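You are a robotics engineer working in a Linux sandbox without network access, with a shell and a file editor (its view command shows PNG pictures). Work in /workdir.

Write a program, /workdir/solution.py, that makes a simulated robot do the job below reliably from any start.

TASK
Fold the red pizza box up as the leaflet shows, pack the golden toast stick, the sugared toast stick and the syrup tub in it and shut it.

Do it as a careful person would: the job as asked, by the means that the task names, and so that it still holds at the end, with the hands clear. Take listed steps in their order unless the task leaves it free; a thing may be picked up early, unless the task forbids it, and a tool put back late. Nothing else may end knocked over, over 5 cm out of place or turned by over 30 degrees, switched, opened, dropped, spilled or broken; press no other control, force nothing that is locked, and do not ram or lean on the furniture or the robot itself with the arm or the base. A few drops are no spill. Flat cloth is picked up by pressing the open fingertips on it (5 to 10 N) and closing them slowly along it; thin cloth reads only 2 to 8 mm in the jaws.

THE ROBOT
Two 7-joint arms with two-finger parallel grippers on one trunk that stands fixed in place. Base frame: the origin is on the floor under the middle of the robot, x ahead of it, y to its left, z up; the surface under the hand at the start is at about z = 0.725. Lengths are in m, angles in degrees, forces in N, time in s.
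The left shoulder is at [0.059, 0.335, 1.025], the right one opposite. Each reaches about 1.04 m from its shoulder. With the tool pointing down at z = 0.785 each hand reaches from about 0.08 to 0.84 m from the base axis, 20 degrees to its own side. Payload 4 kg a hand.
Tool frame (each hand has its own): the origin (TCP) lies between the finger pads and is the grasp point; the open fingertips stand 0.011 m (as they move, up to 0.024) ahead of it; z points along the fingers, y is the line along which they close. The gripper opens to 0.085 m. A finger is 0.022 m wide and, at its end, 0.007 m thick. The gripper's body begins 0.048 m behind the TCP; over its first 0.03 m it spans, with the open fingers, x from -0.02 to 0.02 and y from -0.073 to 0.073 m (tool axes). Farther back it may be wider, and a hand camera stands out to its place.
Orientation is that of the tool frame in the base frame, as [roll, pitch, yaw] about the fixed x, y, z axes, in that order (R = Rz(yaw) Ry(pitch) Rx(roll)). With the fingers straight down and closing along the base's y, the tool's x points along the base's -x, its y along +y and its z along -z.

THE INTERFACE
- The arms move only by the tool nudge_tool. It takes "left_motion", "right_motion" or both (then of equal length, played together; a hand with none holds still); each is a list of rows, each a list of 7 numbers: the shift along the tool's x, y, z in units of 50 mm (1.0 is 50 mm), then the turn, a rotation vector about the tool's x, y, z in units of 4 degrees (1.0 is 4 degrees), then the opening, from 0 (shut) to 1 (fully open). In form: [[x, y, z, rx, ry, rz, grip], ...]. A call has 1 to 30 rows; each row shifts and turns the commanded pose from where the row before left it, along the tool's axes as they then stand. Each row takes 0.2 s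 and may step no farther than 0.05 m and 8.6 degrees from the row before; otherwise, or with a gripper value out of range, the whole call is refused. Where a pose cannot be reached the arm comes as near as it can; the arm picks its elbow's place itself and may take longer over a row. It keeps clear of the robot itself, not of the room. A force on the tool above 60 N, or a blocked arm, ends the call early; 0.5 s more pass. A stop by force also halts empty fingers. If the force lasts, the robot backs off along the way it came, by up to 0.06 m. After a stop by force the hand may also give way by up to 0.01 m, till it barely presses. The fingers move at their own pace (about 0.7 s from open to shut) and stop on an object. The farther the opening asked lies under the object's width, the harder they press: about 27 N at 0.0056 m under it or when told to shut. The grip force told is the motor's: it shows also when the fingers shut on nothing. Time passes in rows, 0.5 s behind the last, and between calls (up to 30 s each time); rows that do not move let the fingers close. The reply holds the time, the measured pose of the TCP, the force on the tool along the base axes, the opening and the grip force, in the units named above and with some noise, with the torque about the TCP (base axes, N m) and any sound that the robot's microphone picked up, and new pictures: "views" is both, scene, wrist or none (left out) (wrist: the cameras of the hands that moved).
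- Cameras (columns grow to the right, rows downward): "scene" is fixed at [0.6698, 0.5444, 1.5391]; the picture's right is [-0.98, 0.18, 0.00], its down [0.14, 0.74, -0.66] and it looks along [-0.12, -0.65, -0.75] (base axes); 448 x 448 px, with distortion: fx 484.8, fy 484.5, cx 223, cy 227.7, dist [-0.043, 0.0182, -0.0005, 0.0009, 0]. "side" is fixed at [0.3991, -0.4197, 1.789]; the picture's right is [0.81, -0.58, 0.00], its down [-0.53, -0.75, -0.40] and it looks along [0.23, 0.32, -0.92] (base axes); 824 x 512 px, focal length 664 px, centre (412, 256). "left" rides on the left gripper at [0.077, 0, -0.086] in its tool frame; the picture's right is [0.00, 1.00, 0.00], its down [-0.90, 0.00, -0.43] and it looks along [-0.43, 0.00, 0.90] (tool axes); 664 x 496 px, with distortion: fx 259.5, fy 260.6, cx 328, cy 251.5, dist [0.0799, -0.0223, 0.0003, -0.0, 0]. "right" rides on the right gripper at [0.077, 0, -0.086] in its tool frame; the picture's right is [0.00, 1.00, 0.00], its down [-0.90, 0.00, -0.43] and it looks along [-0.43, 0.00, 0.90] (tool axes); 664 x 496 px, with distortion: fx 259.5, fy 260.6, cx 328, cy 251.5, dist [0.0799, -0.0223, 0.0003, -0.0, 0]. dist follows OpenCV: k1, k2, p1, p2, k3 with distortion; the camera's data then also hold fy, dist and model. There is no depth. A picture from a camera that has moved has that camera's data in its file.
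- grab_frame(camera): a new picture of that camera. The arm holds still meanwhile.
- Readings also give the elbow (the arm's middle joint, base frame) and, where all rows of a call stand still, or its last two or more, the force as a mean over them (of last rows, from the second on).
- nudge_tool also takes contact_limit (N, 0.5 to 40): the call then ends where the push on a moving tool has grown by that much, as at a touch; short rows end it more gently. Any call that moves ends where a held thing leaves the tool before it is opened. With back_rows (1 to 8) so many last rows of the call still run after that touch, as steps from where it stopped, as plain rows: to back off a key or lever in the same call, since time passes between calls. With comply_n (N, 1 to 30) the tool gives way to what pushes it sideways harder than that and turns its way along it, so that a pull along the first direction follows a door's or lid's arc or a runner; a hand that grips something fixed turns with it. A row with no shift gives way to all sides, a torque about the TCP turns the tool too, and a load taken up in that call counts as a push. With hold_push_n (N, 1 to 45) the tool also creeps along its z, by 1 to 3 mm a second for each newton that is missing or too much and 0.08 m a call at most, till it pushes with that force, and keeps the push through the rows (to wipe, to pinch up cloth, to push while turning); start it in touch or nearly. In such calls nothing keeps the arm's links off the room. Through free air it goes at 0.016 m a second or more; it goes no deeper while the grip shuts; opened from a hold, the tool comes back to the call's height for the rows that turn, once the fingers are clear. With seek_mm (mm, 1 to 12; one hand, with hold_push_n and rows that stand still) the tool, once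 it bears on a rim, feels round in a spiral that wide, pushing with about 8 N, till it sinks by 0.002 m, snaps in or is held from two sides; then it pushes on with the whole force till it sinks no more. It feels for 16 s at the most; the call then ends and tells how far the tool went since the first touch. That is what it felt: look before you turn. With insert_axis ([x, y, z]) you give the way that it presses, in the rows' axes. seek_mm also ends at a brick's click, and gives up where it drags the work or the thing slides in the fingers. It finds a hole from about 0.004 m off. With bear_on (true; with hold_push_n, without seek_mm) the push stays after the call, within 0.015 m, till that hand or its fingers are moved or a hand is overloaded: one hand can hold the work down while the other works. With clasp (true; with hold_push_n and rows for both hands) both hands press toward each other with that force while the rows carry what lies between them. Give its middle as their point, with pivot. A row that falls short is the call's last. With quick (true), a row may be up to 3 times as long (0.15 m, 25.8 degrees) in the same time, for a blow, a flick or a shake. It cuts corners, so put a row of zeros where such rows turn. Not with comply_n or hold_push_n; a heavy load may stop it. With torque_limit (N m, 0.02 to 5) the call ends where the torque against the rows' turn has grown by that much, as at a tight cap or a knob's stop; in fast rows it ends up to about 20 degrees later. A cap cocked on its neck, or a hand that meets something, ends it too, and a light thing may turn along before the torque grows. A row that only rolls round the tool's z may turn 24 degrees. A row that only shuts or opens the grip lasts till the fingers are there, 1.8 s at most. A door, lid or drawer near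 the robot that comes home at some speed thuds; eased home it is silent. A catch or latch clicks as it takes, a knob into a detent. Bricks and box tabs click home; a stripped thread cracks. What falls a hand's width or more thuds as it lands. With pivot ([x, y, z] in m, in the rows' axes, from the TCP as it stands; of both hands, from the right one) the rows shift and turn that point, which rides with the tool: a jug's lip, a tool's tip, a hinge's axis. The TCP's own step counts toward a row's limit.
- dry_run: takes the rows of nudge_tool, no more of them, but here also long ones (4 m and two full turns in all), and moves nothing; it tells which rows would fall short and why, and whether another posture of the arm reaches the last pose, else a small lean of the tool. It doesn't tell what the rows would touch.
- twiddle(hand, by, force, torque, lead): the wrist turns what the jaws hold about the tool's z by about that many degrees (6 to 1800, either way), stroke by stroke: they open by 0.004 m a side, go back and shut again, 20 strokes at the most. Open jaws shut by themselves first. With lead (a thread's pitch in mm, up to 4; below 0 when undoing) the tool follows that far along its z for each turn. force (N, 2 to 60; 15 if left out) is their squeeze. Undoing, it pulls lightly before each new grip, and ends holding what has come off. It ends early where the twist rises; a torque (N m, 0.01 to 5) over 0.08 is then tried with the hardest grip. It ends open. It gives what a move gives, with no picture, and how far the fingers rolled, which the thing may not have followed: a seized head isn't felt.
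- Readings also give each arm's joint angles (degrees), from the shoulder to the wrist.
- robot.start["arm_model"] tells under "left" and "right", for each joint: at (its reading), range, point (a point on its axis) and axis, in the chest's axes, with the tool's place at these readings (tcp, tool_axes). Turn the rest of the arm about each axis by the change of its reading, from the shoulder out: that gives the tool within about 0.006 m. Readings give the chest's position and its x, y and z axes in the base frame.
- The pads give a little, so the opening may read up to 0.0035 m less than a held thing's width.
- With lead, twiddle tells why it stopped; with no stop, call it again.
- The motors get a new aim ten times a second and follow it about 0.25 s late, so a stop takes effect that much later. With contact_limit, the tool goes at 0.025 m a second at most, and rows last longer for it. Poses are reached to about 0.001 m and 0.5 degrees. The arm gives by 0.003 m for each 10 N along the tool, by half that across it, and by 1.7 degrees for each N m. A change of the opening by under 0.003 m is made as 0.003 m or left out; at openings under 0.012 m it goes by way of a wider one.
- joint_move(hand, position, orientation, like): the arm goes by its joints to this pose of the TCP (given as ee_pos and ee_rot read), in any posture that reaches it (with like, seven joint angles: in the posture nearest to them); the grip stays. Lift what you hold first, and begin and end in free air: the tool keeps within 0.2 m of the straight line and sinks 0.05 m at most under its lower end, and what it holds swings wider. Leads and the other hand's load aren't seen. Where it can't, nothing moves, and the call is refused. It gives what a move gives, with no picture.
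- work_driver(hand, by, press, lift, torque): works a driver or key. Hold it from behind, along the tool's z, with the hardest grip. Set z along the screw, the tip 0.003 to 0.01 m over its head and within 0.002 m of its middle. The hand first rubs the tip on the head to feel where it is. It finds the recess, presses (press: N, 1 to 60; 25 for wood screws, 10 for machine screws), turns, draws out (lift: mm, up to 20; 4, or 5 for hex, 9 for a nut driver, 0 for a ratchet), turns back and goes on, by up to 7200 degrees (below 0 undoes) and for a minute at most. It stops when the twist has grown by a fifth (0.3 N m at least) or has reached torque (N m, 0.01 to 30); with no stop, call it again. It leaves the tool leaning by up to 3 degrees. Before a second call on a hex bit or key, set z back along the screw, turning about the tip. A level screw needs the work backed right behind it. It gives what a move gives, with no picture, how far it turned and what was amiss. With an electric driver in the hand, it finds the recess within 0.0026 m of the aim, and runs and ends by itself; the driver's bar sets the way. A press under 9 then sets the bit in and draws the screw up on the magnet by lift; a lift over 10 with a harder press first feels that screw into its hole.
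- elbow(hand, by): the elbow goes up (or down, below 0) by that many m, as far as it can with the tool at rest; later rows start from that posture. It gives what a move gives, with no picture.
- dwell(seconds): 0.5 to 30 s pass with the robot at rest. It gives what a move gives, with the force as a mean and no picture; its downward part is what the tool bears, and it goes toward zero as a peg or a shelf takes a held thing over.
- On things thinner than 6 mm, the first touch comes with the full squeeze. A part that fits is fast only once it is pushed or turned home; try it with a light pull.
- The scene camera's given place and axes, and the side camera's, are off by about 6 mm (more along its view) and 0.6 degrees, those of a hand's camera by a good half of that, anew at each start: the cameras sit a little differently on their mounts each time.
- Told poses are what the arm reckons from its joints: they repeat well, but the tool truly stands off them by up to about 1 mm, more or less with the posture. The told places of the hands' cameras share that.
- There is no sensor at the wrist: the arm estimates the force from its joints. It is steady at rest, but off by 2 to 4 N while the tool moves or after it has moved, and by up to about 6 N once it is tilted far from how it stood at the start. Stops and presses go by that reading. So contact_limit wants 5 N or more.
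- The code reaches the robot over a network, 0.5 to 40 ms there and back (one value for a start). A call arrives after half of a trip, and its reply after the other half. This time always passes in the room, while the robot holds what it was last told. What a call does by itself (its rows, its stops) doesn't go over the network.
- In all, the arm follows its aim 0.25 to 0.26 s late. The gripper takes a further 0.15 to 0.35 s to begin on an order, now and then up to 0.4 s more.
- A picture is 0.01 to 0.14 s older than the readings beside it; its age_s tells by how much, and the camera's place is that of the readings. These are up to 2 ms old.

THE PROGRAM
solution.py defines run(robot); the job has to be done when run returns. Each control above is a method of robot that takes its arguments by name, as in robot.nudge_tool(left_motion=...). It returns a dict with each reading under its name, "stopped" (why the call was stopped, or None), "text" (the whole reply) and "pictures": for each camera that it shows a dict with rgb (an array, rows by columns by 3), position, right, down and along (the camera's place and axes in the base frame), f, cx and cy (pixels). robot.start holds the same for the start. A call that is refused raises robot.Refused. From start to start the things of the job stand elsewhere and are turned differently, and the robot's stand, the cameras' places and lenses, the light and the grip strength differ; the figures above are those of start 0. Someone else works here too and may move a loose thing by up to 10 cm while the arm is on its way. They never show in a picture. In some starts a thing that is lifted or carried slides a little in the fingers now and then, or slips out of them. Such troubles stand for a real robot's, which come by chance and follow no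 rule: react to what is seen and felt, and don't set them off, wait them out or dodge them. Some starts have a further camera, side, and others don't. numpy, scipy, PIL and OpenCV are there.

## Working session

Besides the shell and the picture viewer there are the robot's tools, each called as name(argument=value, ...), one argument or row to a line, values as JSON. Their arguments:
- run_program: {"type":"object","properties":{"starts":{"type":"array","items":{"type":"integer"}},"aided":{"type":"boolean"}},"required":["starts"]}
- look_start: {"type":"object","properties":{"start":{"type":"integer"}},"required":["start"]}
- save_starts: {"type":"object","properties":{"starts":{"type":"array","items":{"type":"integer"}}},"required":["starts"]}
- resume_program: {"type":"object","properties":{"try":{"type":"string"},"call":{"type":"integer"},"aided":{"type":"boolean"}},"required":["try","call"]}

Start 0 reads:
t: 0.0
left_ee_pos: [0.4853, 0.2446, 1.0475]
left_ee_rot: [180.0, 0.0, -180.0]
left_force: [0.0, 0.0, 0.0]
left_ft_torque: [0.0, 0.0, 0.0]
left_gripper_width: 0.0853
left_finger_force: 0.1
left_joint angles: [-6.0, 19.5, -24.3, 84.4, 8.1, 77.9, 161.2]
left_elbow: [0.1958, 0.3498, 1.422]
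right_ee_pos: [0.5145, -0.1754, 0.9658]
right_ee_rot: [179.9, 0.1, 180.0]
right_force: [0.0, 0.0, 0.0]
right_ft_torque: [0.0, 0.0, 0.0]
right_gripper_width: 0.0853
right_finger_force: 0.1
right_joint angles: [-8.5, 34.2, -45.1, 85.2, 25.0, 70.8, 140.1]
right_elbow: [0.2891, -0.372, 1.375]
chest position: [-0.0001, -0.0, 1.0248]
chest axes: [[1.0, 0.0, 0.0], [0.0, 1.0, 0.0], [0.0, 0.0, 1.0]]
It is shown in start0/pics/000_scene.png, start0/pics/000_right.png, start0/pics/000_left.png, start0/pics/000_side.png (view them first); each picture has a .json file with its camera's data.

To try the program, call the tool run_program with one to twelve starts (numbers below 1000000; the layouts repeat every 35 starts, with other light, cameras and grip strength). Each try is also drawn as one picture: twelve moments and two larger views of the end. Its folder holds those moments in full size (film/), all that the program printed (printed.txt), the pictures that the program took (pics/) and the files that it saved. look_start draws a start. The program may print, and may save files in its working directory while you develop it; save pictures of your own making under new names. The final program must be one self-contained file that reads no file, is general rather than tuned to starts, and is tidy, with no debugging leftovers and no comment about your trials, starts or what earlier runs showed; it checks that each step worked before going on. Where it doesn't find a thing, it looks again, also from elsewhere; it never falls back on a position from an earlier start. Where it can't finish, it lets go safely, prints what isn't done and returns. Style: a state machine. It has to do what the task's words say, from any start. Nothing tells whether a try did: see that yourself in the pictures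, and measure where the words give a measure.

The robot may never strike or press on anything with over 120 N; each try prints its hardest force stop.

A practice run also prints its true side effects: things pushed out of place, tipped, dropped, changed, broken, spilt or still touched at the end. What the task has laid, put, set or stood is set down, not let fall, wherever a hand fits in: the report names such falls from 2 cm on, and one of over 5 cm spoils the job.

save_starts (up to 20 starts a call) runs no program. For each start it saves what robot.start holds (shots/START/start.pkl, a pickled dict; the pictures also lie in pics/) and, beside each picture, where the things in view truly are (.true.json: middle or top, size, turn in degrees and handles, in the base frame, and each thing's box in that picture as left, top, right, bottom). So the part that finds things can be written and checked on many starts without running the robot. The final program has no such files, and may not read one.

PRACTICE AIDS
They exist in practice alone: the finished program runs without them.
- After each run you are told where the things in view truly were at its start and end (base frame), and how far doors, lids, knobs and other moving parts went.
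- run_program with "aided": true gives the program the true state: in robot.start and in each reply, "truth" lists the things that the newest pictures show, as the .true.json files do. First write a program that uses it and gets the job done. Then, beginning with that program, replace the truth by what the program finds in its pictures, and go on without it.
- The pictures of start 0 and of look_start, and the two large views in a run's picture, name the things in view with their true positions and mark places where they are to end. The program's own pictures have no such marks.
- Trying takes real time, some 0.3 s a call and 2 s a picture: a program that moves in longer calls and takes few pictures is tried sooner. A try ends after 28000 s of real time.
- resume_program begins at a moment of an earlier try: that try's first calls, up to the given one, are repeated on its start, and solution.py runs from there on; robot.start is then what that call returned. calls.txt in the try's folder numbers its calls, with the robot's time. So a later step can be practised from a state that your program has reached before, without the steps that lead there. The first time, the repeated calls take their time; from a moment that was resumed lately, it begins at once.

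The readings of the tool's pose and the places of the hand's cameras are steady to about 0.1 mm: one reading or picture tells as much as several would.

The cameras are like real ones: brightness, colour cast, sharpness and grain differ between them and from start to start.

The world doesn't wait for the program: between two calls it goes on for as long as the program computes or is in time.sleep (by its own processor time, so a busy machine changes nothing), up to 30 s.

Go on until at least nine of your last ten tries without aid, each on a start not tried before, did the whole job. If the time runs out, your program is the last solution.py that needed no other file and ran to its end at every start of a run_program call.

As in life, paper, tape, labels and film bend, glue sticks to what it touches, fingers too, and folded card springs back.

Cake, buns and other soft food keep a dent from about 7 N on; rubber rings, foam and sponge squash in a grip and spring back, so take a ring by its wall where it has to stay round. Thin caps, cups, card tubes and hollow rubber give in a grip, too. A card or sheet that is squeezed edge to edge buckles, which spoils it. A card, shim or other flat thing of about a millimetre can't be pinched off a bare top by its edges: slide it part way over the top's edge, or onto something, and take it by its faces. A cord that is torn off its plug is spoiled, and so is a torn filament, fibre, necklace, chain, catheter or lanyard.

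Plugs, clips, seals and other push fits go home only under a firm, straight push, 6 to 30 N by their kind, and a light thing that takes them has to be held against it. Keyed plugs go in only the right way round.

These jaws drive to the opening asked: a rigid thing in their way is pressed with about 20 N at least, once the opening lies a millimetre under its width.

```bash
cd /workdir; ls -laR . | head -60; for f in start0/pics/*.json; do echo $f; cat $f; echo; done; nproc; free -g; python3 -V
```

```text
.:
total 16
drwxr-xr-x  4 agent agent 4096 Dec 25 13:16 .
drwxr-xr-x 22 root  root  4096 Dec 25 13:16 ..
drwxr-xr-x  2 agent agent 4096 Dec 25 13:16 pics
drwxr-xr-x  3 agent agent 4096 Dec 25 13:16 start0

./pics:
total 8
drwxr-xr-x 2 agent agent 4096 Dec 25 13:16 .
drwxr-xr-x 4 agent agent 4096 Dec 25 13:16 ..

./start0:
total 12
drwxr-xr-x 3 agent agent 4096 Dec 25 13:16 .
drwxr-xr-x 4 agent agent 4096 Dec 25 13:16 ..
drwxr-xr-x 2 agent agent 4096 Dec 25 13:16 pics

./start0/pics:
total 1856
drwxr-xr-x 2 agent agent   4096 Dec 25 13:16 .
drwxr-xr-x 3 agent agent   4096 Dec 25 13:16 ..
-rw-r--r-- 1 agent agent    271 Jan  1  1970 000_left.json
-rw-r--r-- 1 agent agent 439261 Jan  1  1970 000_left.png
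-rw-r--r-- 1 agent agent    269 Jan  1  1970 000_right.json
-rw-r--r-- 1 agent agent 445214 Jan  1  1970 000_right.png
-rw-r--r-- 1 agent agent    276 Jan  1  1970 000_scene.json
-rw-r--r-- 1 agent agent 291890 Jan  1  1970 000_scene.png
-rw-r--r-- 1 agent agent    197 Jan  1  1970 000_side.json
-rw-r--r-- 1 agent agent 690961 Jan  1  1970 000_side.png
start0/pics/000_left.json
{"position": [0.4077, 0.2444, 1.1332], "right": [-0.0005, 1.0, 0.0007], "down": [0.9024, 0.0001, 0.4311], "along": [0.4311, 0.0009, -0.9024], "f": 259.5, "cx": 328.0, "cy": 251.5, "fy": 260.6, "dist": [0.0799, -0.0223, 0.0003, -0.0, 0], "model": "radial", "age_s": 0.056}
start0/pics/000_right.json
{"position": [0.4385, -0.1745, 1.0513], "right": [-0.0008, 1.0, 0.0017], "down": [0.9018, 0.0, 0.4323], "along": [0.4323, 0.0019, -0.9018], "f": 259.5, "cx": 328.0, "cy": 251.5, "fy": 260.6, "dist": [0.0799, -0.0223, 0.0003, -0.0, 0], "model": "radial", "age_s": 0.023}
start0/pics/000_scene.json
{"position": [0.6698, 0.5444, 1.5391], "right": [-0.9833, 0.1821, 0.0], "down": [0.1374, 0.7417, -0.6565], "along": [-0.1196, -0.6455, -0.7543], "f": 484.8, "cx": 223.0, "cy": 227.7, "fy": 484.5, "dist": [-0.043, 0.0182, -0.0005, 0.0009, 0], "model": "radial", "age_s": 0.031}
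start0/pics/000_side.json
{"position": [0.3991, -0.4197, 1.789], "right": [0.815, -0.5794, 0.0], "down": [-0.5322, -0.7486, -0.3955], "along": [0.2292, 0.3224, -0.9185], "f": 663.8, "cx": 412.0, "cy": 256.0, "age_s": 0.033}
2
               total        used        free      shared  buff/cache   available
Mem:               3           0           3           0           0           3
Swap:              0           0           0
Python 3.13.15
```

View /workdir/start0/pics/000_scene.png

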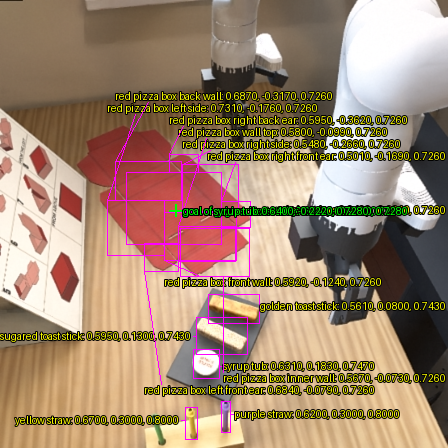

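View /workdir/start0/pics/000_right.png

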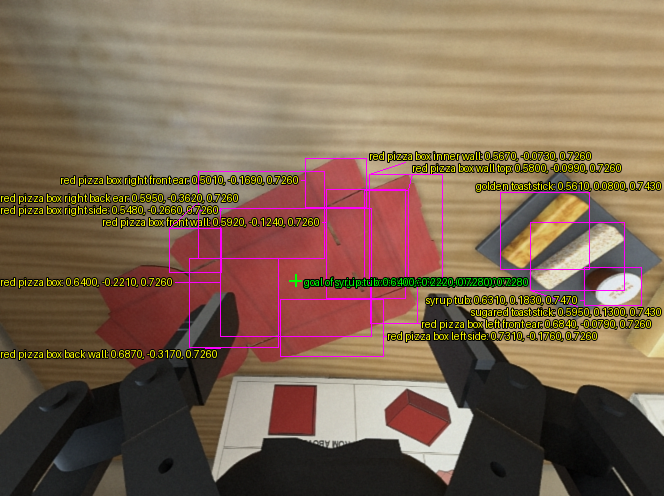

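View /workdir/start0/pics/000_left.png

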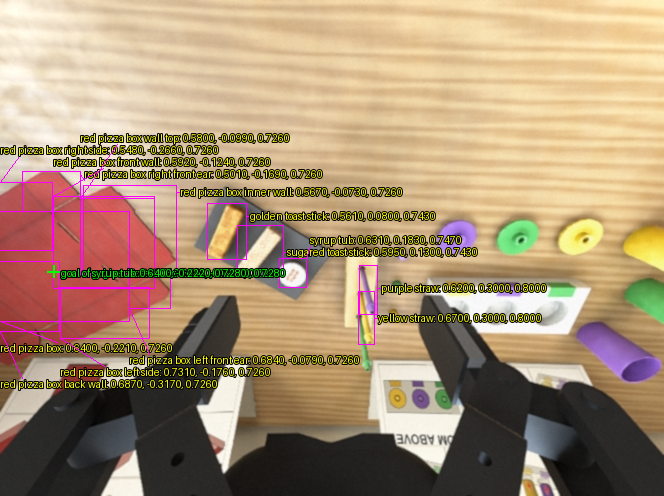

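View /workdir/start0/pics/000_side.png

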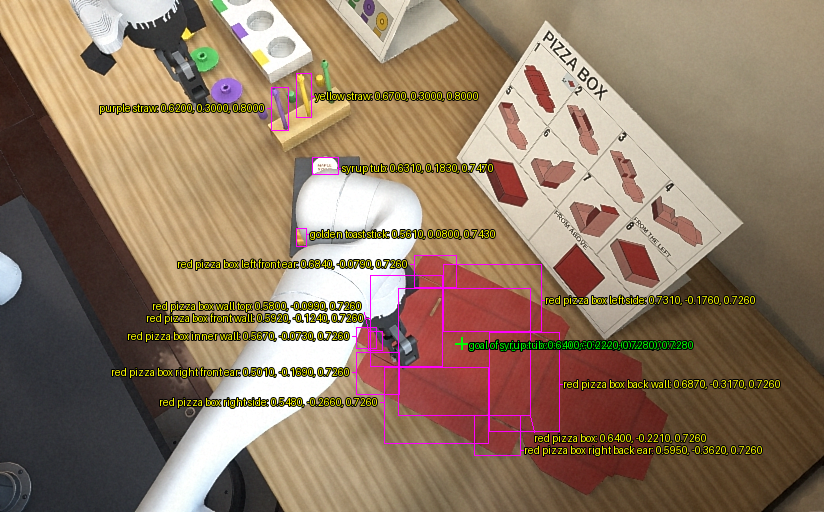

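save_starts(
  starts=[0,1,2,3,4,5,6,7,8,9,10,11,12,13,14,15,16,17,18,19],
)

```text
shots/0: start.pkl, pics/000_scene.true.json, pics/000_right.true.json, pics/000_left.true.json, pics/000_side.true.json
shots/1: start.pkl, pics/000_scene.true.json, pics/000_right.true.json, pics/000_left.true.json, pics/000_side.true.json
shots/2: start.pkl, pics/000_scene.true.json, pics/000_right.true.json, pics/000_left.true.json, pics/000_side.true.json
shots/3: start.pkl, pics/000_scene.true.json, pics/000_right.true.json, pics/000_left.true.json, pics/000_side.true.json
shots/4: start.pkl, pics/000_scene.true.json, pics/000_right.true.json, pics/000_left.true.json, pics/000_side.true.json
shots/5: start.pkl, pics/000_scene.true.json, pics/000_right.true.json, pics/000_left.true.json, pics/000_side.true.json
shots/6: start.pkl, pics/000_scene.true.json, pics/000_right.true.json, pics/000_left.true.json, pics/000_side.true.json
shots/7: start.pkl, pics/000_scene.true.json, pics/000_right.true.json, pics/000_left.true.json, pics/000_side.true.json
shots/8: start.pkl, pics/000_scene.true.json, pics/000_right.true.json, pics/000_left.true.json, pics/000_side.true.json
shots/9: start.pkl, pics/000_scene.true.json, pics/000_right.true.json, pics/000_left.true.json, pics/000_side.true.json
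shots/10: start.pkl, pics/000_scene.true.json, pics/000_right.true.json, pics/000_left.true.json, pics/000_side.true.json
shots/11: start.pkl, pics/000_scene.true.json, pics/000_right.true.json, pics/000_left.true.json, pics/000_side.true.json
shots/12: start.pkl, pics/000_scene.true.json, pics/000_right.true.json, pics/000_left.true.json, pics/000_side.true.json
shots/13: start.pkl, pics/000_scene.true.json, pics/000_right.true.json, pics/000_left.true.json, pics/000_side.true.json
shots/14: start.pkl, pics/000_scene.true.json, pics/000_right.true.json, pics/000_left.true.json, pics/000_side.true.json
shots/15: start.pkl, pics/000_scene.true.json, pics/000_right.true.json, pics/000_left.true.json, pics/000_side.true.json
shots/16: start.pkl, pics/000_scene.true.json, pics/000_right.true.json, pics/000_left.true.json, pics/000_side.true.json
shots/17: start.pkl, pics/000_scene.true.json, pics/000_right.true.json, pics/000_left.true.json, pics/000_side.true.json
shots/18: start.pkl, pics/000_scene.true.json, pics/000_right.true.json, pics/000_left.true.json, pics/000_side.true.json
shots/19: start.pkl, pics/000_scene.true.json, pics/000_right.true.json, pics/000_left.true.json, pics/000_side.true.json
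```

save_starts(
  starts=[20,21,22,23,24,25,26,27,28,29,30,31,32,33,34],
)

```text
shots/20: start.pkl, pics/000_scene.true.json, pics/000_right.true.json, pics/000_left.true.json, pics/000_side.true.json
shots/21: start.pkl, pics/000_scene.true.json, pics/000_right.true.json, pics/000_left.true.json, pics/000_side.true.json
shots/22: start.pkl, pics/000_scene.true.json, pics/000_right.true.json, pics/000_left.true.json, pics/000_side.true.json
shots/23: start.pkl, pics/000_scene.true.json, pics/000_right.true.json, pics/000_left.true.json, pics/000_side.true.json
shots/24: start.pkl, pics/000_scene.true.json, pics/000_right.true.json, pics/000_left.true.json, pics/000_side.true.json
shots/25: start.pkl, pics/000_scene.true.json, pics/000_right.true.json, pics/000_left.true.json, pics/000_side.true.json
shots/26: start.pkl, pics/000_scene.true.json, pics/000_right.true.json, pics/000_left.true.json, pics/000_side.true.json
shots/27: start.pkl, pics/000_scene.true.json, pics/000_right.true.json, pics/000_left.true.json, pics/000_side.true.json
shots/28: start.pkl, pics/000_scene.true.json, pics/000_right.true.json, pics/000_left.true.json, pics/000_side.true.json
shots/29: start.pkl, pics/000_scene.true.json, pics/000_right.true.json, pics/000_left.true.json, pics/000_side.true.json
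shots/30: start.pkl, pics/000_scene.true.json, pics/000_right.true.json, pics/000_left.true.json, pics/000_side.true.json
shots/31: start.pkl, pics/000_scene.true.json, pics/000_right.true.json, pics/000_left.true.json, pics/000_side.true.json
shots/32: start.pkl, pics/000_scene.true.json, pics/000_right.true.json, pics/000_left.true.json, pics/000_side.true.json
shots/33: start.pkl, pics/000_scene.true.json, pics/000_right.true.json, pics/000_left.true.json, pics/000_side.true.json
shots/34: start.pkl, pics/000_scene.true.json, pics/000_right.true.json, pics/000_left.true.json, pics/000_side.true.json
```

```bash
cd /workdir; ls shots/0 shots/0/pics; cat shots/0/pics/000_right.true.json; echo; python3 -c "
import pickle
d=pickle.load(open('shots/0/start.pkl','rb'))
for k,v in d.items():
    if k=='pictures':
        for c,p in v.items(): print(c,{a:(b if a!='rgb' else b.shape) for a,b in p.items()})
    else: print(k,':',v)
"; pip list 2>/dev/null
```

```text
shots/0:
pics
start.pkl

shots/0/pics:
000_left.json
000_left.png
000_left.true.json
000_right.json
000_right.png
000_right.true.json
000_scene.json
000_scene.png
000_scene.true.json
000_side.json
000_side.png
000_side.true.json
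{"time_s": 0.0, "things": [{"name": "red pizza box", "centre": [0.64, -0.221, 0.726], "size": [0.153, 0.163, 0.003], "yaw": -154.0, "tilt": 0, "foot_top_z": [0.725, 0.728], "box": [220, 208, 371, 336]}, {"name": "golden toast stick", "centre": [0.561, 0.08, 0.743], "size": [0.094, 0.027, 0.02], "yaw": -30.0, "tilt": 0, "foot_top_z": [0.733, 0.753], "box": [500, 192, 589, 269]}, {"name": "red pizza box inside", "top": [0.64, -0.222, 0.728], "size": [0.126, 0.126], "yaw": -154.0}, {"name": "sugared toast stick", "centre": [0.595, 0.13, 0.743], "size": [0.094, 0.027, 0.02], "yaw": -39.0, "tilt": 0, "foot_top_z": [0.733, 0.753], "box": [530, 222, 624, 290]}, {"name": "syrup tub", "centre": [0.631, 0.183, 0.747], "size": [0.046, 0.046, 0.028], "yaw": -34.0, "tilt": 0, "foot_top_z": [0.733, 0.761], "box": [584, 267, 641, 305]}, {"name": "red pizza box right front ear", "centre": [0.501, -0.169, 0.726], "handles": [[0.494, -0.147, 0.726]], "moves": "turns", "axis": [0.9, 0.44, 0.0], "pivot": [0.513, -0.196, 0.726], "now": -0.0, "shut_open": [90.0, 0.0], "box": [305, 158, 366, 207]}, {"name": "red pizza box front wall", "centre": [0.592, -0.124, 0.726], "moves": "turns", "axis": [0.9, 0.44, 0.0], "pivot": [0.604, -0.148, 0.726], "now": -0.0, "shut_open": [90.0, 0.0], "box": [326, 189, 405, 298]}, {"name": "red pizza box right side", "centre": [0.548, -0.266, 0.726], "moves": "turns", "axis": [-0.44, 0.9, 0.0], "pivot": [0.571, -0.254, 0.726], "now": -0.0, "shut_open": [90.0, 0.0], "box": [198, 171, 324, 258]}, {"name": "red pizza box wall top", "centre": [0.58, -0.099, 0.726], "moves": "turns", "axis": [0.9, 0.44, 0.0], "pivot": [0.581, -0.102, 0.726], "now": -0.0, "shut_open": [90.0, 0.0], "box": [364, 190, 408, 284]}, {"name": "red pizza box inner wall", "centre": [0.567, -0.073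, 0.726], "handles": [[0.56, -0.058, 0.726]], "moves": "turns", "axis": [0.9, 0.44, 0.0], "pivot": [0.578, -0.096, 0.726], "now": 0.0, "shut_open": [90.0, 0.0], "box": [369, 174, 442, 283]}, {"name": "purple straw", "centre": [0.62, 0.3, 0.8], "size": [0.014, 0.014, 0.14], "yaw": 0.0, "tilt": 0, "foot_top_z": [0.73, 0.87]}, {"name": "red pizza box left front ear", "centre": [0.684, -0.079, 0.726], "handles": [[0.665, -0.063, 0.726]], "moves": "turns", "axis": [0.9, 0.44, 0.0], "pivot": [0.697, -0.105, 0.726], "now": -0.0, "shut_open": [90.0, 0.0], "box": [370, 285, 417, 323]}, {"name": "yellow straw", "centre": [0.67, 0.3, 0.8], "size": [0.014, 0.014, 0.14], "yaw": 0.0, "tilt": 0, "foot_top_z": [0.73, 0.87]}, {"name": "red pizza box right back ear", "centre": [0.595, -0.362, 0.726], "handles": [[0.609, -0.379, 0.726]], "moves": "turns", "axis": [-0.9, -0.44, 0.0], "pivot": [0.582, -0.336, 0.726], "now": 0.0, "shut_open": [90.0, 0.0], "box": [169, 228, 221, 272]}, {"name": "red pizza box left side", "centre": [0.731, -0.176, 0.726], "moves": "turns", "axis": [0.44, -0.9, 0.0], "pivot": [0.708, -0.187, 0.726], "now": -0.0, "shut_open": [90.0, 0.0], "box": [280, 299, 383, 356]}, {"name": "red pizza box back wall", "centre": [0.687, -0.317, 0.726], "moves": "turns", "axis": [-0.9, -0.44, 0.0], "pivot": [0.676, -0.294, 0.726], "now": -0.0, "shut_open": [90.0, 0.0], "box": [189, 258, 278, 347]}]}
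stopped : None
text : t: 0.0
left_ee_pos: [0.4853, 0.2446, 1.0475]
left_ee_rot: [180.0, 0.0, -180.0]
left_force: [0.0, 0.0, 0.0]
left_ft_torque: [0.0, 0.0, 0.0]
left_gripper_width: 0.0853
left_finger_force: 0.1
left_joint angles: [-6.0, 19.5, -24.3, 84.4, 8.1, 77.9, 161.2]
left_elbow: [0.1958, 0.3498, 1.422]
right_ee_pos: [0.5145, -0.1754, 0.9658]
right_ee_rot: [179.9, 0.1, 180.0]
right_force: [0.0, 0.0, 0.0]
right_ft_torque: [0.0, 0.0, 0.0]
right_gripper_width: 0.0853
right_finger_force: 0.1
right_joint angles: [-8.5, 34.2, -45.1, 85.2, 25.0, 70.8, 140.1]
right_elbow: [0.2891, -0.372, 1.375]
chest position: [-0.0001, -0.0, 1.0248]
chest axes: [[1.0, 0.0, 0.0], [0.0, 1.0, 0.0], [0.0, 0.0, 1.0]]
t : 0.0
left_ee_pos : [0.4853, 0.2446, 1.0475]
left_ee_rot : [180.0, 0.0, -180.0]
left_force : [0.0, 0.0, 0.0]
left_ft_torque : [0.0, 0.0, 0.0]
left_gripper_width : 0.0853
left_finger_force : 0.1
left_joint angles : [-6.0, 19.5, -24.3, 84.4, 8.1, 77.9, 161.2]
left_elbow : [0.1958, 0.3498, 1.422]
right_ee_pos : [0.5145, -0.1754, 0.9658]
right_ee_rot : [179.9, 0.1, 180.0]
right_force : [0.0, 0.0, 0.0]
right_ft_torque : [0.0, 0.0, 0.0]
right_gripper_width : 0.0853
right_finger_force : 0.1
right_joint angles : [-8.5, 34.2, -45.1, 85.2, 25.0, 70.8, 140.1]
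right_elbow : [0.2891, -0.372, 1.375]
chest position : [-0.0001, -0.0, 1.0248]
chest axes : [[1.0, 0.0, 0.0], [0.0, 1.0, 0.0], [0.0, 0.0, 1.0]]
scene {'position': array([0.6698, 0.5444, 1.5391]), 'right': array([-0.9833,  0.1821,  0.    ]), 'down': array([ 0.1374,  0.7417, -0.6565]), 'along': array([-0.1196, -0.6455, -0.7543]), 'f': 484.8, 'cx': 223.0, 'cy': 227.7, 'fy': 484.5, 'dist': array([-0.043 ,  0.0182, -0.0005,  0.0009,  0.    ]), 'model': 'radial', 'age_s': 0.031, 'rgb': (448, 448, 3)}
right {'position': array([ 0.4385, -0.1745,  1.0513]), 'right': array([-8.0e-04,  1.0e+00,  1.7e-03]), 'down': array([0.9018, 0.    , 0.4323]), 'along': array([ 0.4323,  0.0019, -0.9018]), 'f': 259.5, 'cx': 328.0, 'cy': 251.5, 'fy': 260.6, 'dist': array([ 0.0799, -0.0223,  0.0003, -0.    ,  0.    ]), 'model': 'radial', 'age_s': 0.023, 'rgb': (496, 664, 3)}
left {'position': array([0.4077, 0.2444, 1.1332]), 'right': array([-5.e-04,  1.e+00,  7.e-04]), 'down': array([9.024e-01, 1.000e-04, 4.311e-01]), 'along': array([ 4.311e-01,  9.000e-04, -9.024e-01]), 'f': 259.5, 'cx': 328.0, 'cy': 251.5, 'fy': 260.6, 'dist': array([ 0.0799, -0.0223,  0.0003, -0.    ,  0.    ]), 'model': 'radial', 'age_s': 0.056, 'rgb': (496, 664, 3)}
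side {'position': array([ 0.3991, -0.4197,  1.789 ]), 'right': array([ 0.815 , -0.5794,  0.    ]), 'down': array([-0.5322, -0.7486, -0.3955]), 'along': array([ 0.2292,  0.3224, -0.9185]), 'f': 663.8, 'cx': 412.0, 'cy': 256.0, 'age_s': 0.033, 'rgb': (512, 824, 3)}
arm_model : {'left': {'at': [-5.96, 19.47, -24.32, 84.4, 8.07, 77.86, 161.17], 'range': [[-175.0, 175.0], [-126.0, 126.0], [-175.0, 175.0], [2.0, 145.0], [-175.0, 175.0], [-117.0, 117.0], [-175.0, 175.0]], 'point': [[0.06, 0.33, -0.1284], [0.0594, 0.3353, 0.0], [0.1285, 0.349, 0.1984], [0.1964, 0.3502, 0.3976], [0.3874, 0.2784, 0.3546], [0.4854, 0.2448, 0.3324], [0.4853, 0.2447, 0.1649]], 'axis': [[0.0, 0.0, -1.0], [-0.1038, 0.9946, 0.0], [0.3315, 0.0346, 0.9428], [0.2916, 0.9467, -0.1372], [0.9253, -0.3155, -0.2103], [0.3227, 0.9465, 0.0], [0.0001, 0.0, -1.0]], 'slides': [False, False, False, False, False, False, False], 'tcp': [0.4853, 0.2447, 0.0229], 'tool_axes': [[-1.0, 0.0, -0.0001], [0.0, 1.0, 0.0], [0.0001, 0.0, -1.0]]}, 'right': {'at': [-8.48, 34.21, -45.12, 85.23, 24.95, 70.83, 140.15], 'range': [[-175.0, 175.0], [-126.0, 126.0], [-175.0, 175.0], [2.0, 145.0], [-175.0, 175.0], [-117.0, 117.0], [-175.0, 175.0]], 'point': [[0.06, -0.33, -0.1284], [0.0592, -0.3353, 0.0], [0.1752, -0.3591, 0.174], [0.2892, -0.3715, 0.3505], [0.4374, -0.2403, 0.285], [0.5141, -0.1759, 0.2504], [0.5143, -0.1757, 0.0829]], 'axis': [[0.0, 0.0, 1.0], [0.1475, 0.9891, 0.0], [-0.556, 0.0829, -0.827], [-0.4756, 0.7843, 0.3984], [-0.7255, -0.6058, 0.3266], [-0.641, 0.7675, -0.0004], [-0.0017, -0.0009, 1.0]], 'slides': [False, False, False, False, False, False, False], 'tcp': [0.5145, -0.1755, -0.0591], 'tool_axes': [[-1.0, -0.0003, -0.0017], [-0.0003, 1.0, 0.0009], [0.0017, 0.0009, -1.0]]}}
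```

```bash
cd /workdir; cat > tools_list.py <<'E'
import json,glob,pickle,numpy as np
for s in range(35):
    T={}
    for f in glob.glob(f'shots/{s}/pics/*.true.json'):
        for t in json.load(open(f))['things']: T[t['name']]=t
    d=pickle.load(open(f'shots/{s}/start.pkl','rb'))
    b=T.get('red pizza box')
    def g(n):
        t=T.get(n)
        return (t['centre'],t['yaw']) if t else None
    print(s,b['centre'],b['size'],b['yaw'],'|',g('golden toast stick'),g('sugared toast stick'),g('syrup tub'),list(d['pictures']), d['chest position'])
E
python3 tools_list.py; python3 - <<'E'
import json,glob
names={}
for f in glob.glob('/workdir/shots/*/pics/*.true.json'):
    for t in json.load(open(f))['things']:
        names.setdefault(t['name'],[]).append(t)
for n,v in names.items(): print(n,len(v),set(tuple(x.get('size',[])) for x in v))
E
```

```text
0 [0.64, -0.221, 0.726] [0.153, 0.163, 0.003] -154.0 | ([0.561, 0.08, 0.743], -30.0) ([0.595, 0.13, 0.743], -39.0) ([0.631, 0.183, 0.747], -34.0) ['scene', 'right', 'left', 'side'] [-0.0001, -0.0, 1.0248]
1 [0.494, -0.013, 0.726] [0.153, 0.163, 0.003] 50.0 | ([0.529, 0.235, 0.743], -90.0) ([0.589, 0.231, 0.743], -99.0) ([0.654, 0.227, 0.747], -94.0) ['scene', 'right', 'left', 'side'] [-0.0001, -0.0002, 1.0247]
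2 [0.667, -0.121, 0.726] [0.153, 0.163, 0.003] 147.0 | ([0.572, 0.108, 0.743], -68.0) ([0.629, 0.127, 0.743], -77.0) ([0.691, 0.147, 0.747], -72.0) ['scene', 'right', 'left', 'side'] [-0.0001, 0.0, 1.0247]
3 [0.534, -0.013, 0.726] [0.153, 0.163, 0.003] 68.0 | ([0.702, 0.221, 0.743], 107.0) ([0.644, 0.208, 0.743], 98.0) ([0.58, 0.194, 0.747], 103.0) ['scene', 'right', 'left', 'side'] [-0.0001, -0.0001, 1.0246]
4 [0.51, -0.131, 0.726] [0.153, 0.163, 0.003] -143.0 | ([0.532, 0.176, 0.743], -100.0) ([0.59, 0.162, 0.743], -109.0) ([0.653, 0.147, 0.747], -104.0) ['scene', 'right', 'left', 'side'] [-0.0001, -0.0001, 1.0248]
5 [0.655, -0.326, 0.726] [0.153, 0.163, 0.003] 81.0 | ([0.648, 0.028, 0.743], -83.0) ([0.708, 0.031, 0.743], -92.0) ([0.772, 0.034, 0.747], -87.0) ['scene', 'right', 'left', 'side'] [-0.0001, 0.0002, 1.0248]
6 [0.552, -0.169, 0.726] [0.153, 0.163, 0.003] 74.0 | ([0.611, 0.033, 0.743], -60.0) ([0.665, 0.06, 0.743], -69.0) ([0.723, 0.089, 0.747], -64.0) ['scene', 'right', 'left', 'side'] [-0.0001, 0.0002, 1.0247]
7 [0.57, -0.15, 0.726] [0.153, 0.163, 0.003] 143.0 | ([0.547, 0.172, 0.743], -75.0) ([0.606, 0.183, 0.743], -84.0) ([0.67, 0.195, 0.747], -79.0) ['scene', 'right', 'left', 'side'] [-0.0001, 0.0, 1.0247]
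8 [0.648, -0.164, 0.726] [0.153, 0.163, 0.003] 168.0 | ([0.728, 0.124, 0.743], 97.0) ([0.668, 0.121, 0.743], 88.0) ([0.603, 0.117, 0.747], 93.0) ['scene', 'right', 'left', 'side'] [0.0001, -0.0, 1.0248]
9 [0.613, -0.119, 0.726] [0.153, 0.163, 0.003] -157.0 | ([0.742, 0.112, 0.743], 75.0) ([0.685, 0.132, 0.743], 66.0) ([0.624, 0.154, 0.747], 71.0) ['scene', 'right', 'left', 'side'] [-0.0, 0.0, 1.0249]
10 [0.588, -0.243, 0.726] [0.153, 0.163, 0.003] -162.0 | ([0.608, 0.126, 0.743], 100.0) ([0.549, 0.119, 0.743], 91.0) ([0.484, 0.112, 0.747], 96.0) ['scene', 'right', 'left', 'side'] [-0.0001, 0.0, 1.0249]
11 [0.562, -0.142, 0.726] [0.153, 0.163, 0.003] 174.0 | ([0.657, 0.131, 0.743], 85.0) ([0.598, 0.14, 0.743], 76.0) ([0.533, 0.15, 0.747], 81.0) ['scene', 'right', 'left', 'side'] [0.0001, 0.0001, 1.0247]
12 [0.618, -0.195, 0.726] [0.153, 0.163, 0.003] 155.0 | ([0.516, 0.18, 0.743], -118.0) ([0.567, 0.148, 0.743], -127.0) ([0.621, 0.113, 0.747], -122.0) ['scene', 'right', 'left', 'side'] [0.0, -0.0001, 1.0249]
13 [0.665, -0.09, 0.726] [0.153, 0.163, 0.003] 177.0 | ([0.561, 0.198, 0.743], -68.0) ([0.618, 0.217, 0.743], -77.0) ([0.68, 0.237, 0.747], -72.0) ['scene', 'right', 'left', 'side'] [-0.0001, -0.0001, 1.0249]
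14 [0.634, -0.205, 0.726] [0.153, 0.163, 0.003] -172.0 | ([0.731, 0.132, 0.743], 104.0) ([0.672, 0.121, 0.743], 95.0) ([0.608, 0.11, 0.747], 100.0) ['scene', 'right', 'left', 'side'] [0.0, 0.0002, 1.0249]
15 [0.663, -0.115, 0.726] [0.153, 0.163, 0.003] 159.0 | ([0.63, 0.149, 0.743], 111.0) ([0.573, 0.132, 0.743], 102.0) ([0.51, 0.113, 0.747], 107.0) ['scene', 'right', 'left', 'side'] [-0.0002, 0.0001, 1.0249]
16 [0.574, -0.139, 0.726] [0.153, 0.163, 0.003] 116.0 | ([0.626, 0.146, 0.743], 92.0) ([0.566, 0.148, 0.743], 83.0) ([0.501, 0.15, 0.747], 88.0) ['scene', 'right', 'left', 'side'] [0.0001, -0.0, 1.0249]
17 [0.614, -0.132, 0.726] [0.153, 0.163, 0.003] 98.0 | ([0.646, 0.162, 0.743], 145.0) ([0.608, 0.115, 0.743], 136.0) ([0.568, 0.064, 0.747], 141.0) ['scene', 'right', 'left', 'side'] [0.0001, -0.0001, 1.0249]
18 [0.514, -0.193, 0.726] [0.153, 0.163, 0.003] -152.0 | ([0.539, 0.106, 0.743], -84.0) ([0.599, 0.108, 0.743], -93.0) ([0.664, 0.111, 0.747], -88.0) ['scene', 'right', 'left', 'side'] [0.0002, 0.0, 1.0249]
19 [0.569, -0.145, 0.726] [0.153, 0.163, 0.003] 144.0 | ([0.663, 0.168, 0.743], 96.0) ([0.603, 0.166, 0.743], 87.0) ([0.538, 0.163, 0.747], 92.0) ['scene', 'right', 'left', 'side'] [0.0001, -0.0001, 1.0248]
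20 [0.58, -0.239, 0.726] [0.153, 0.163, 0.003] 128.0 | ([0.562, 0.051, 0.743], -97.0) ([0.621, 0.04, 0.743], -106.0) ([0.685, 0.027, 0.747], -101.0) ['scene', 'right', 'left', 'side'] [-0.0, 0.0001, 1.0247]
21 [0.499, -0.097, 0.726] [0.153, 0.163, 0.003] 118.0 | ([0.517, 0.152, 0.743], 81.0) ([0.459, 0.165, 0.743], 72.0) ([0.395, 0.179, 0.747], 77.0) ['scene', 'right', 'left', 'side'] [-0.0002, -0.0001, 1.0248]
22 [0.661, -0.177, 0.726] [0.153, 0.163, 0.003] 158.0 | ([0.487, 0.059, 0.743], 40.0) ([0.451, 0.107, 0.743], 31.0) ([0.413, 0.159, 0.747], 36.0) ['scene', 'right', 'left', 'side'] [0.0002, 0.0, 1.0247]
23 [0.622, -0.107, 0.726] [0.153, 0.163, 0.003] -143.0 | ([0.675, 0.185, 0.743], 77.0) ([0.618, 0.202, 0.743], 68.0) ([0.556, 0.22, 0.747], 73.0) ['scene', 'right', 'left', 'side'] [0.0, -0.0002, 1.0246]
24 [0.56, -0.15, 0.726] [0.153, 0.163, 0.003] 91.0 | ([0.433, 0.119, 0.743], -69.0) ([0.491, 0.137, 0.743], -78.0) ([0.553, 0.156, 0.747], -73.0) ['scene', 'right', 'left', 'side'] [-0.0, 0.0001, 1.0248]
25 [0.529, -0.072, 0.726] [0.153, 0.163, 0.003] 75.0 | ([0.835, 0.09, 0.743], 86.0) ([0.776, 0.098, 0.743], 77.0) ([0.712, 0.108, 0.747], 82.0) ['scene', 'right', 'left', 'side'] [-0.0, -0.0, 1.0249]
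26 [0.563, -0.149, 0.726] [0.153, 0.163, 0.003] -177.0 | ([0.529, 0.118, 0.743], -84.0) ([0.589, 0.12, 0.743], -93.0) ([0.654, 0.122, 0.747], -88.0) ['scene', 'right', 'left', 'side'] [0.0001, 0.0001, 1.0248]
27 [0.562, -0.105, 0.726] [0.153, 0.163, 0.003] 77.0 | ([0.661, 0.204, 0.743], 109.0) ([0.603, 0.189, 0.743], 100.0) ([0.54, 0.172, 0.747], 105.0) ['scene', 'right', 'left', 'side'] [-0.0, -0.0001, 1.0249]
28 [0.7, -0.317, 0.726] [0.153, 0.163, 0.003] 175.0 | ([0.585, 0.035, 0.743], 1.0) ([0.588, 0.095, 0.743], -8.0) ([0.591, 0.16, 0.747], -3.0) ['scene', 'right', 'left', 'side'] [0.0, 0.0, 1.0248]
29 [0.573, -0.261, 0.726] [0.153, 0.163, 0.003] 118.0 | ([0.65, 0.071, 0.743], 69.0) ([0.596, 0.095, 0.743], 60.0) ([0.537, 0.122, 0.747], 65.0) ['scene', 'right', 'left', 'side'] [0.0001, -0.0001, 1.0249]
30 [0.544, -0.133, 0.726] [0.153, 0.163, 0.003] -145.0 | ([0.645, 0.232, 0.743], 141.0) ([0.604, 0.188, 0.743], 132.0) ([0.559, 0.141, 0.747], 137.0) ['scene', 'right', 'left', 'side'] [0.0, 0.0, 1.0248]
31 [0.661, -0.166, 0.726] [0.153, 0.163, 0.003] -175.0 | ([0.671, 0.149, 0.743], -79.0) ([0.73, 0.157, 0.743], -88.0) ([0.795, 0.165, 0.747], -83.0) ['scene', 'right', 'left', 'side'] [0.0001, 0.0002, 1.0248]
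32 [0.525, -0.084, 0.726] [0.153, 0.163, 0.003] 66.0 | ([0.581, 0.173, 0.743], -94.0) ([0.64, 0.165, 0.743], -103.0) ([0.705, 0.156, 0.747], -98.0) ['scene', 'right', 'left', 'side'] [-0.0, 0.0, 1.0246]
33 [0.561, -0.149, 0.726] [0.153, 0.163, 0.003] 157.0 | ([0.592, 0.138, 0.743], 111.0) ([0.535, 0.12, 0.743], 102.0) ([0.473, 0.1, 0.747], 107.0) ['scene', 'right', 'left', 'side'] [-0.0001, -0.0, 1.0246]
34 [0.505, -0.013, 0.726] [0.153, 0.163, 0.003] 99.0 | ([0.558, 0.221, 0.743], -68.0) ([0.615, 0.24, 0.743], -77.0) ([0.677, 0.26, 0.747], -72.0) ['scene', 'right', 'left', 'side'] [0.0001, 0.0001, 1.0247]
red pizza box 140 {(0.153, 0.163, 0.003)}
golden toast stick 140 {(0.094, 0.027, 0.02)}
red pizza box inside 140 {(0.126, 0.126)}
sugared toast stick 140 {(0.094, 0.027, 0.02)}
syrup tub 140 {(0.046, 0.046, 0.028)}
red pizza box left side 84 {()}
red pizza box left front ear 44 {()}
purple straw 128 {(0.014, 0.014, 0.14)}
red pizza box front wall 72 {()}
red pizza box wall top 56 {()}
red pizza box left back ear 80 {()}
yellow straw 128 {(0.014, 0.014, 0.14)}
red pizza box inner wall 36 {()}
red pizza box back wall 132 {()}
red pizza box right side 96 {()}
red pizza box right front ear 64 {()}
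red pizza box right back ear 120 {()}
serving slate 76 {(0.12, 0.2, 0.008)}
purple straw cap 72 {(0.017, 0.017, 0.02)}
green straw 108 {(0.014, 0.014, 0.14)}
red pizza box lid 64 {()}
straw holder 64 {(0.15, 0.05, 0.032)}
green straw cap 16 {(0.017, 0.017, 0.02)}
red pizza box left lid wing 36 {()}
red pizza box right lid wing 56 {()}
purple beaker lid 8 {(0.06, 0.06, 0.021)}
```

View /workdir/shots/0/pics/000_side.png

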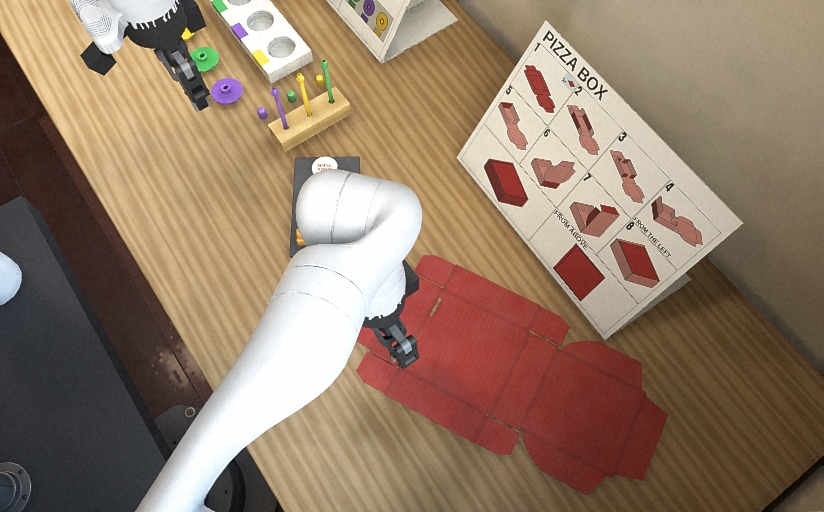

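```bash
cd /workdir; mkdir -p tmp; python3 - <<'E'
import cv2,numpy as np
for k in range(3):
    ims=[]
    for s in range(k*12,k*12+12):
        im=cv2.imread(f'shots/{s}/pics/000_side.png') if s<35 else np.zeros((512,824,3),np.uint8)
        im=cv2.resize(im,(600,373),interpolation=cv2.INTER_AREA)
        cv2.putText(im,str(s),(5,25),0,0.9,(255,255,0),2)
        ims.append(im)
    cv2.imwrite(f'tmp/side{k}.jpg',np.vstack([np.hstack(ims[i*3:i*3+3]) for i in range(4)]))
E
```

```text
(no output)
```

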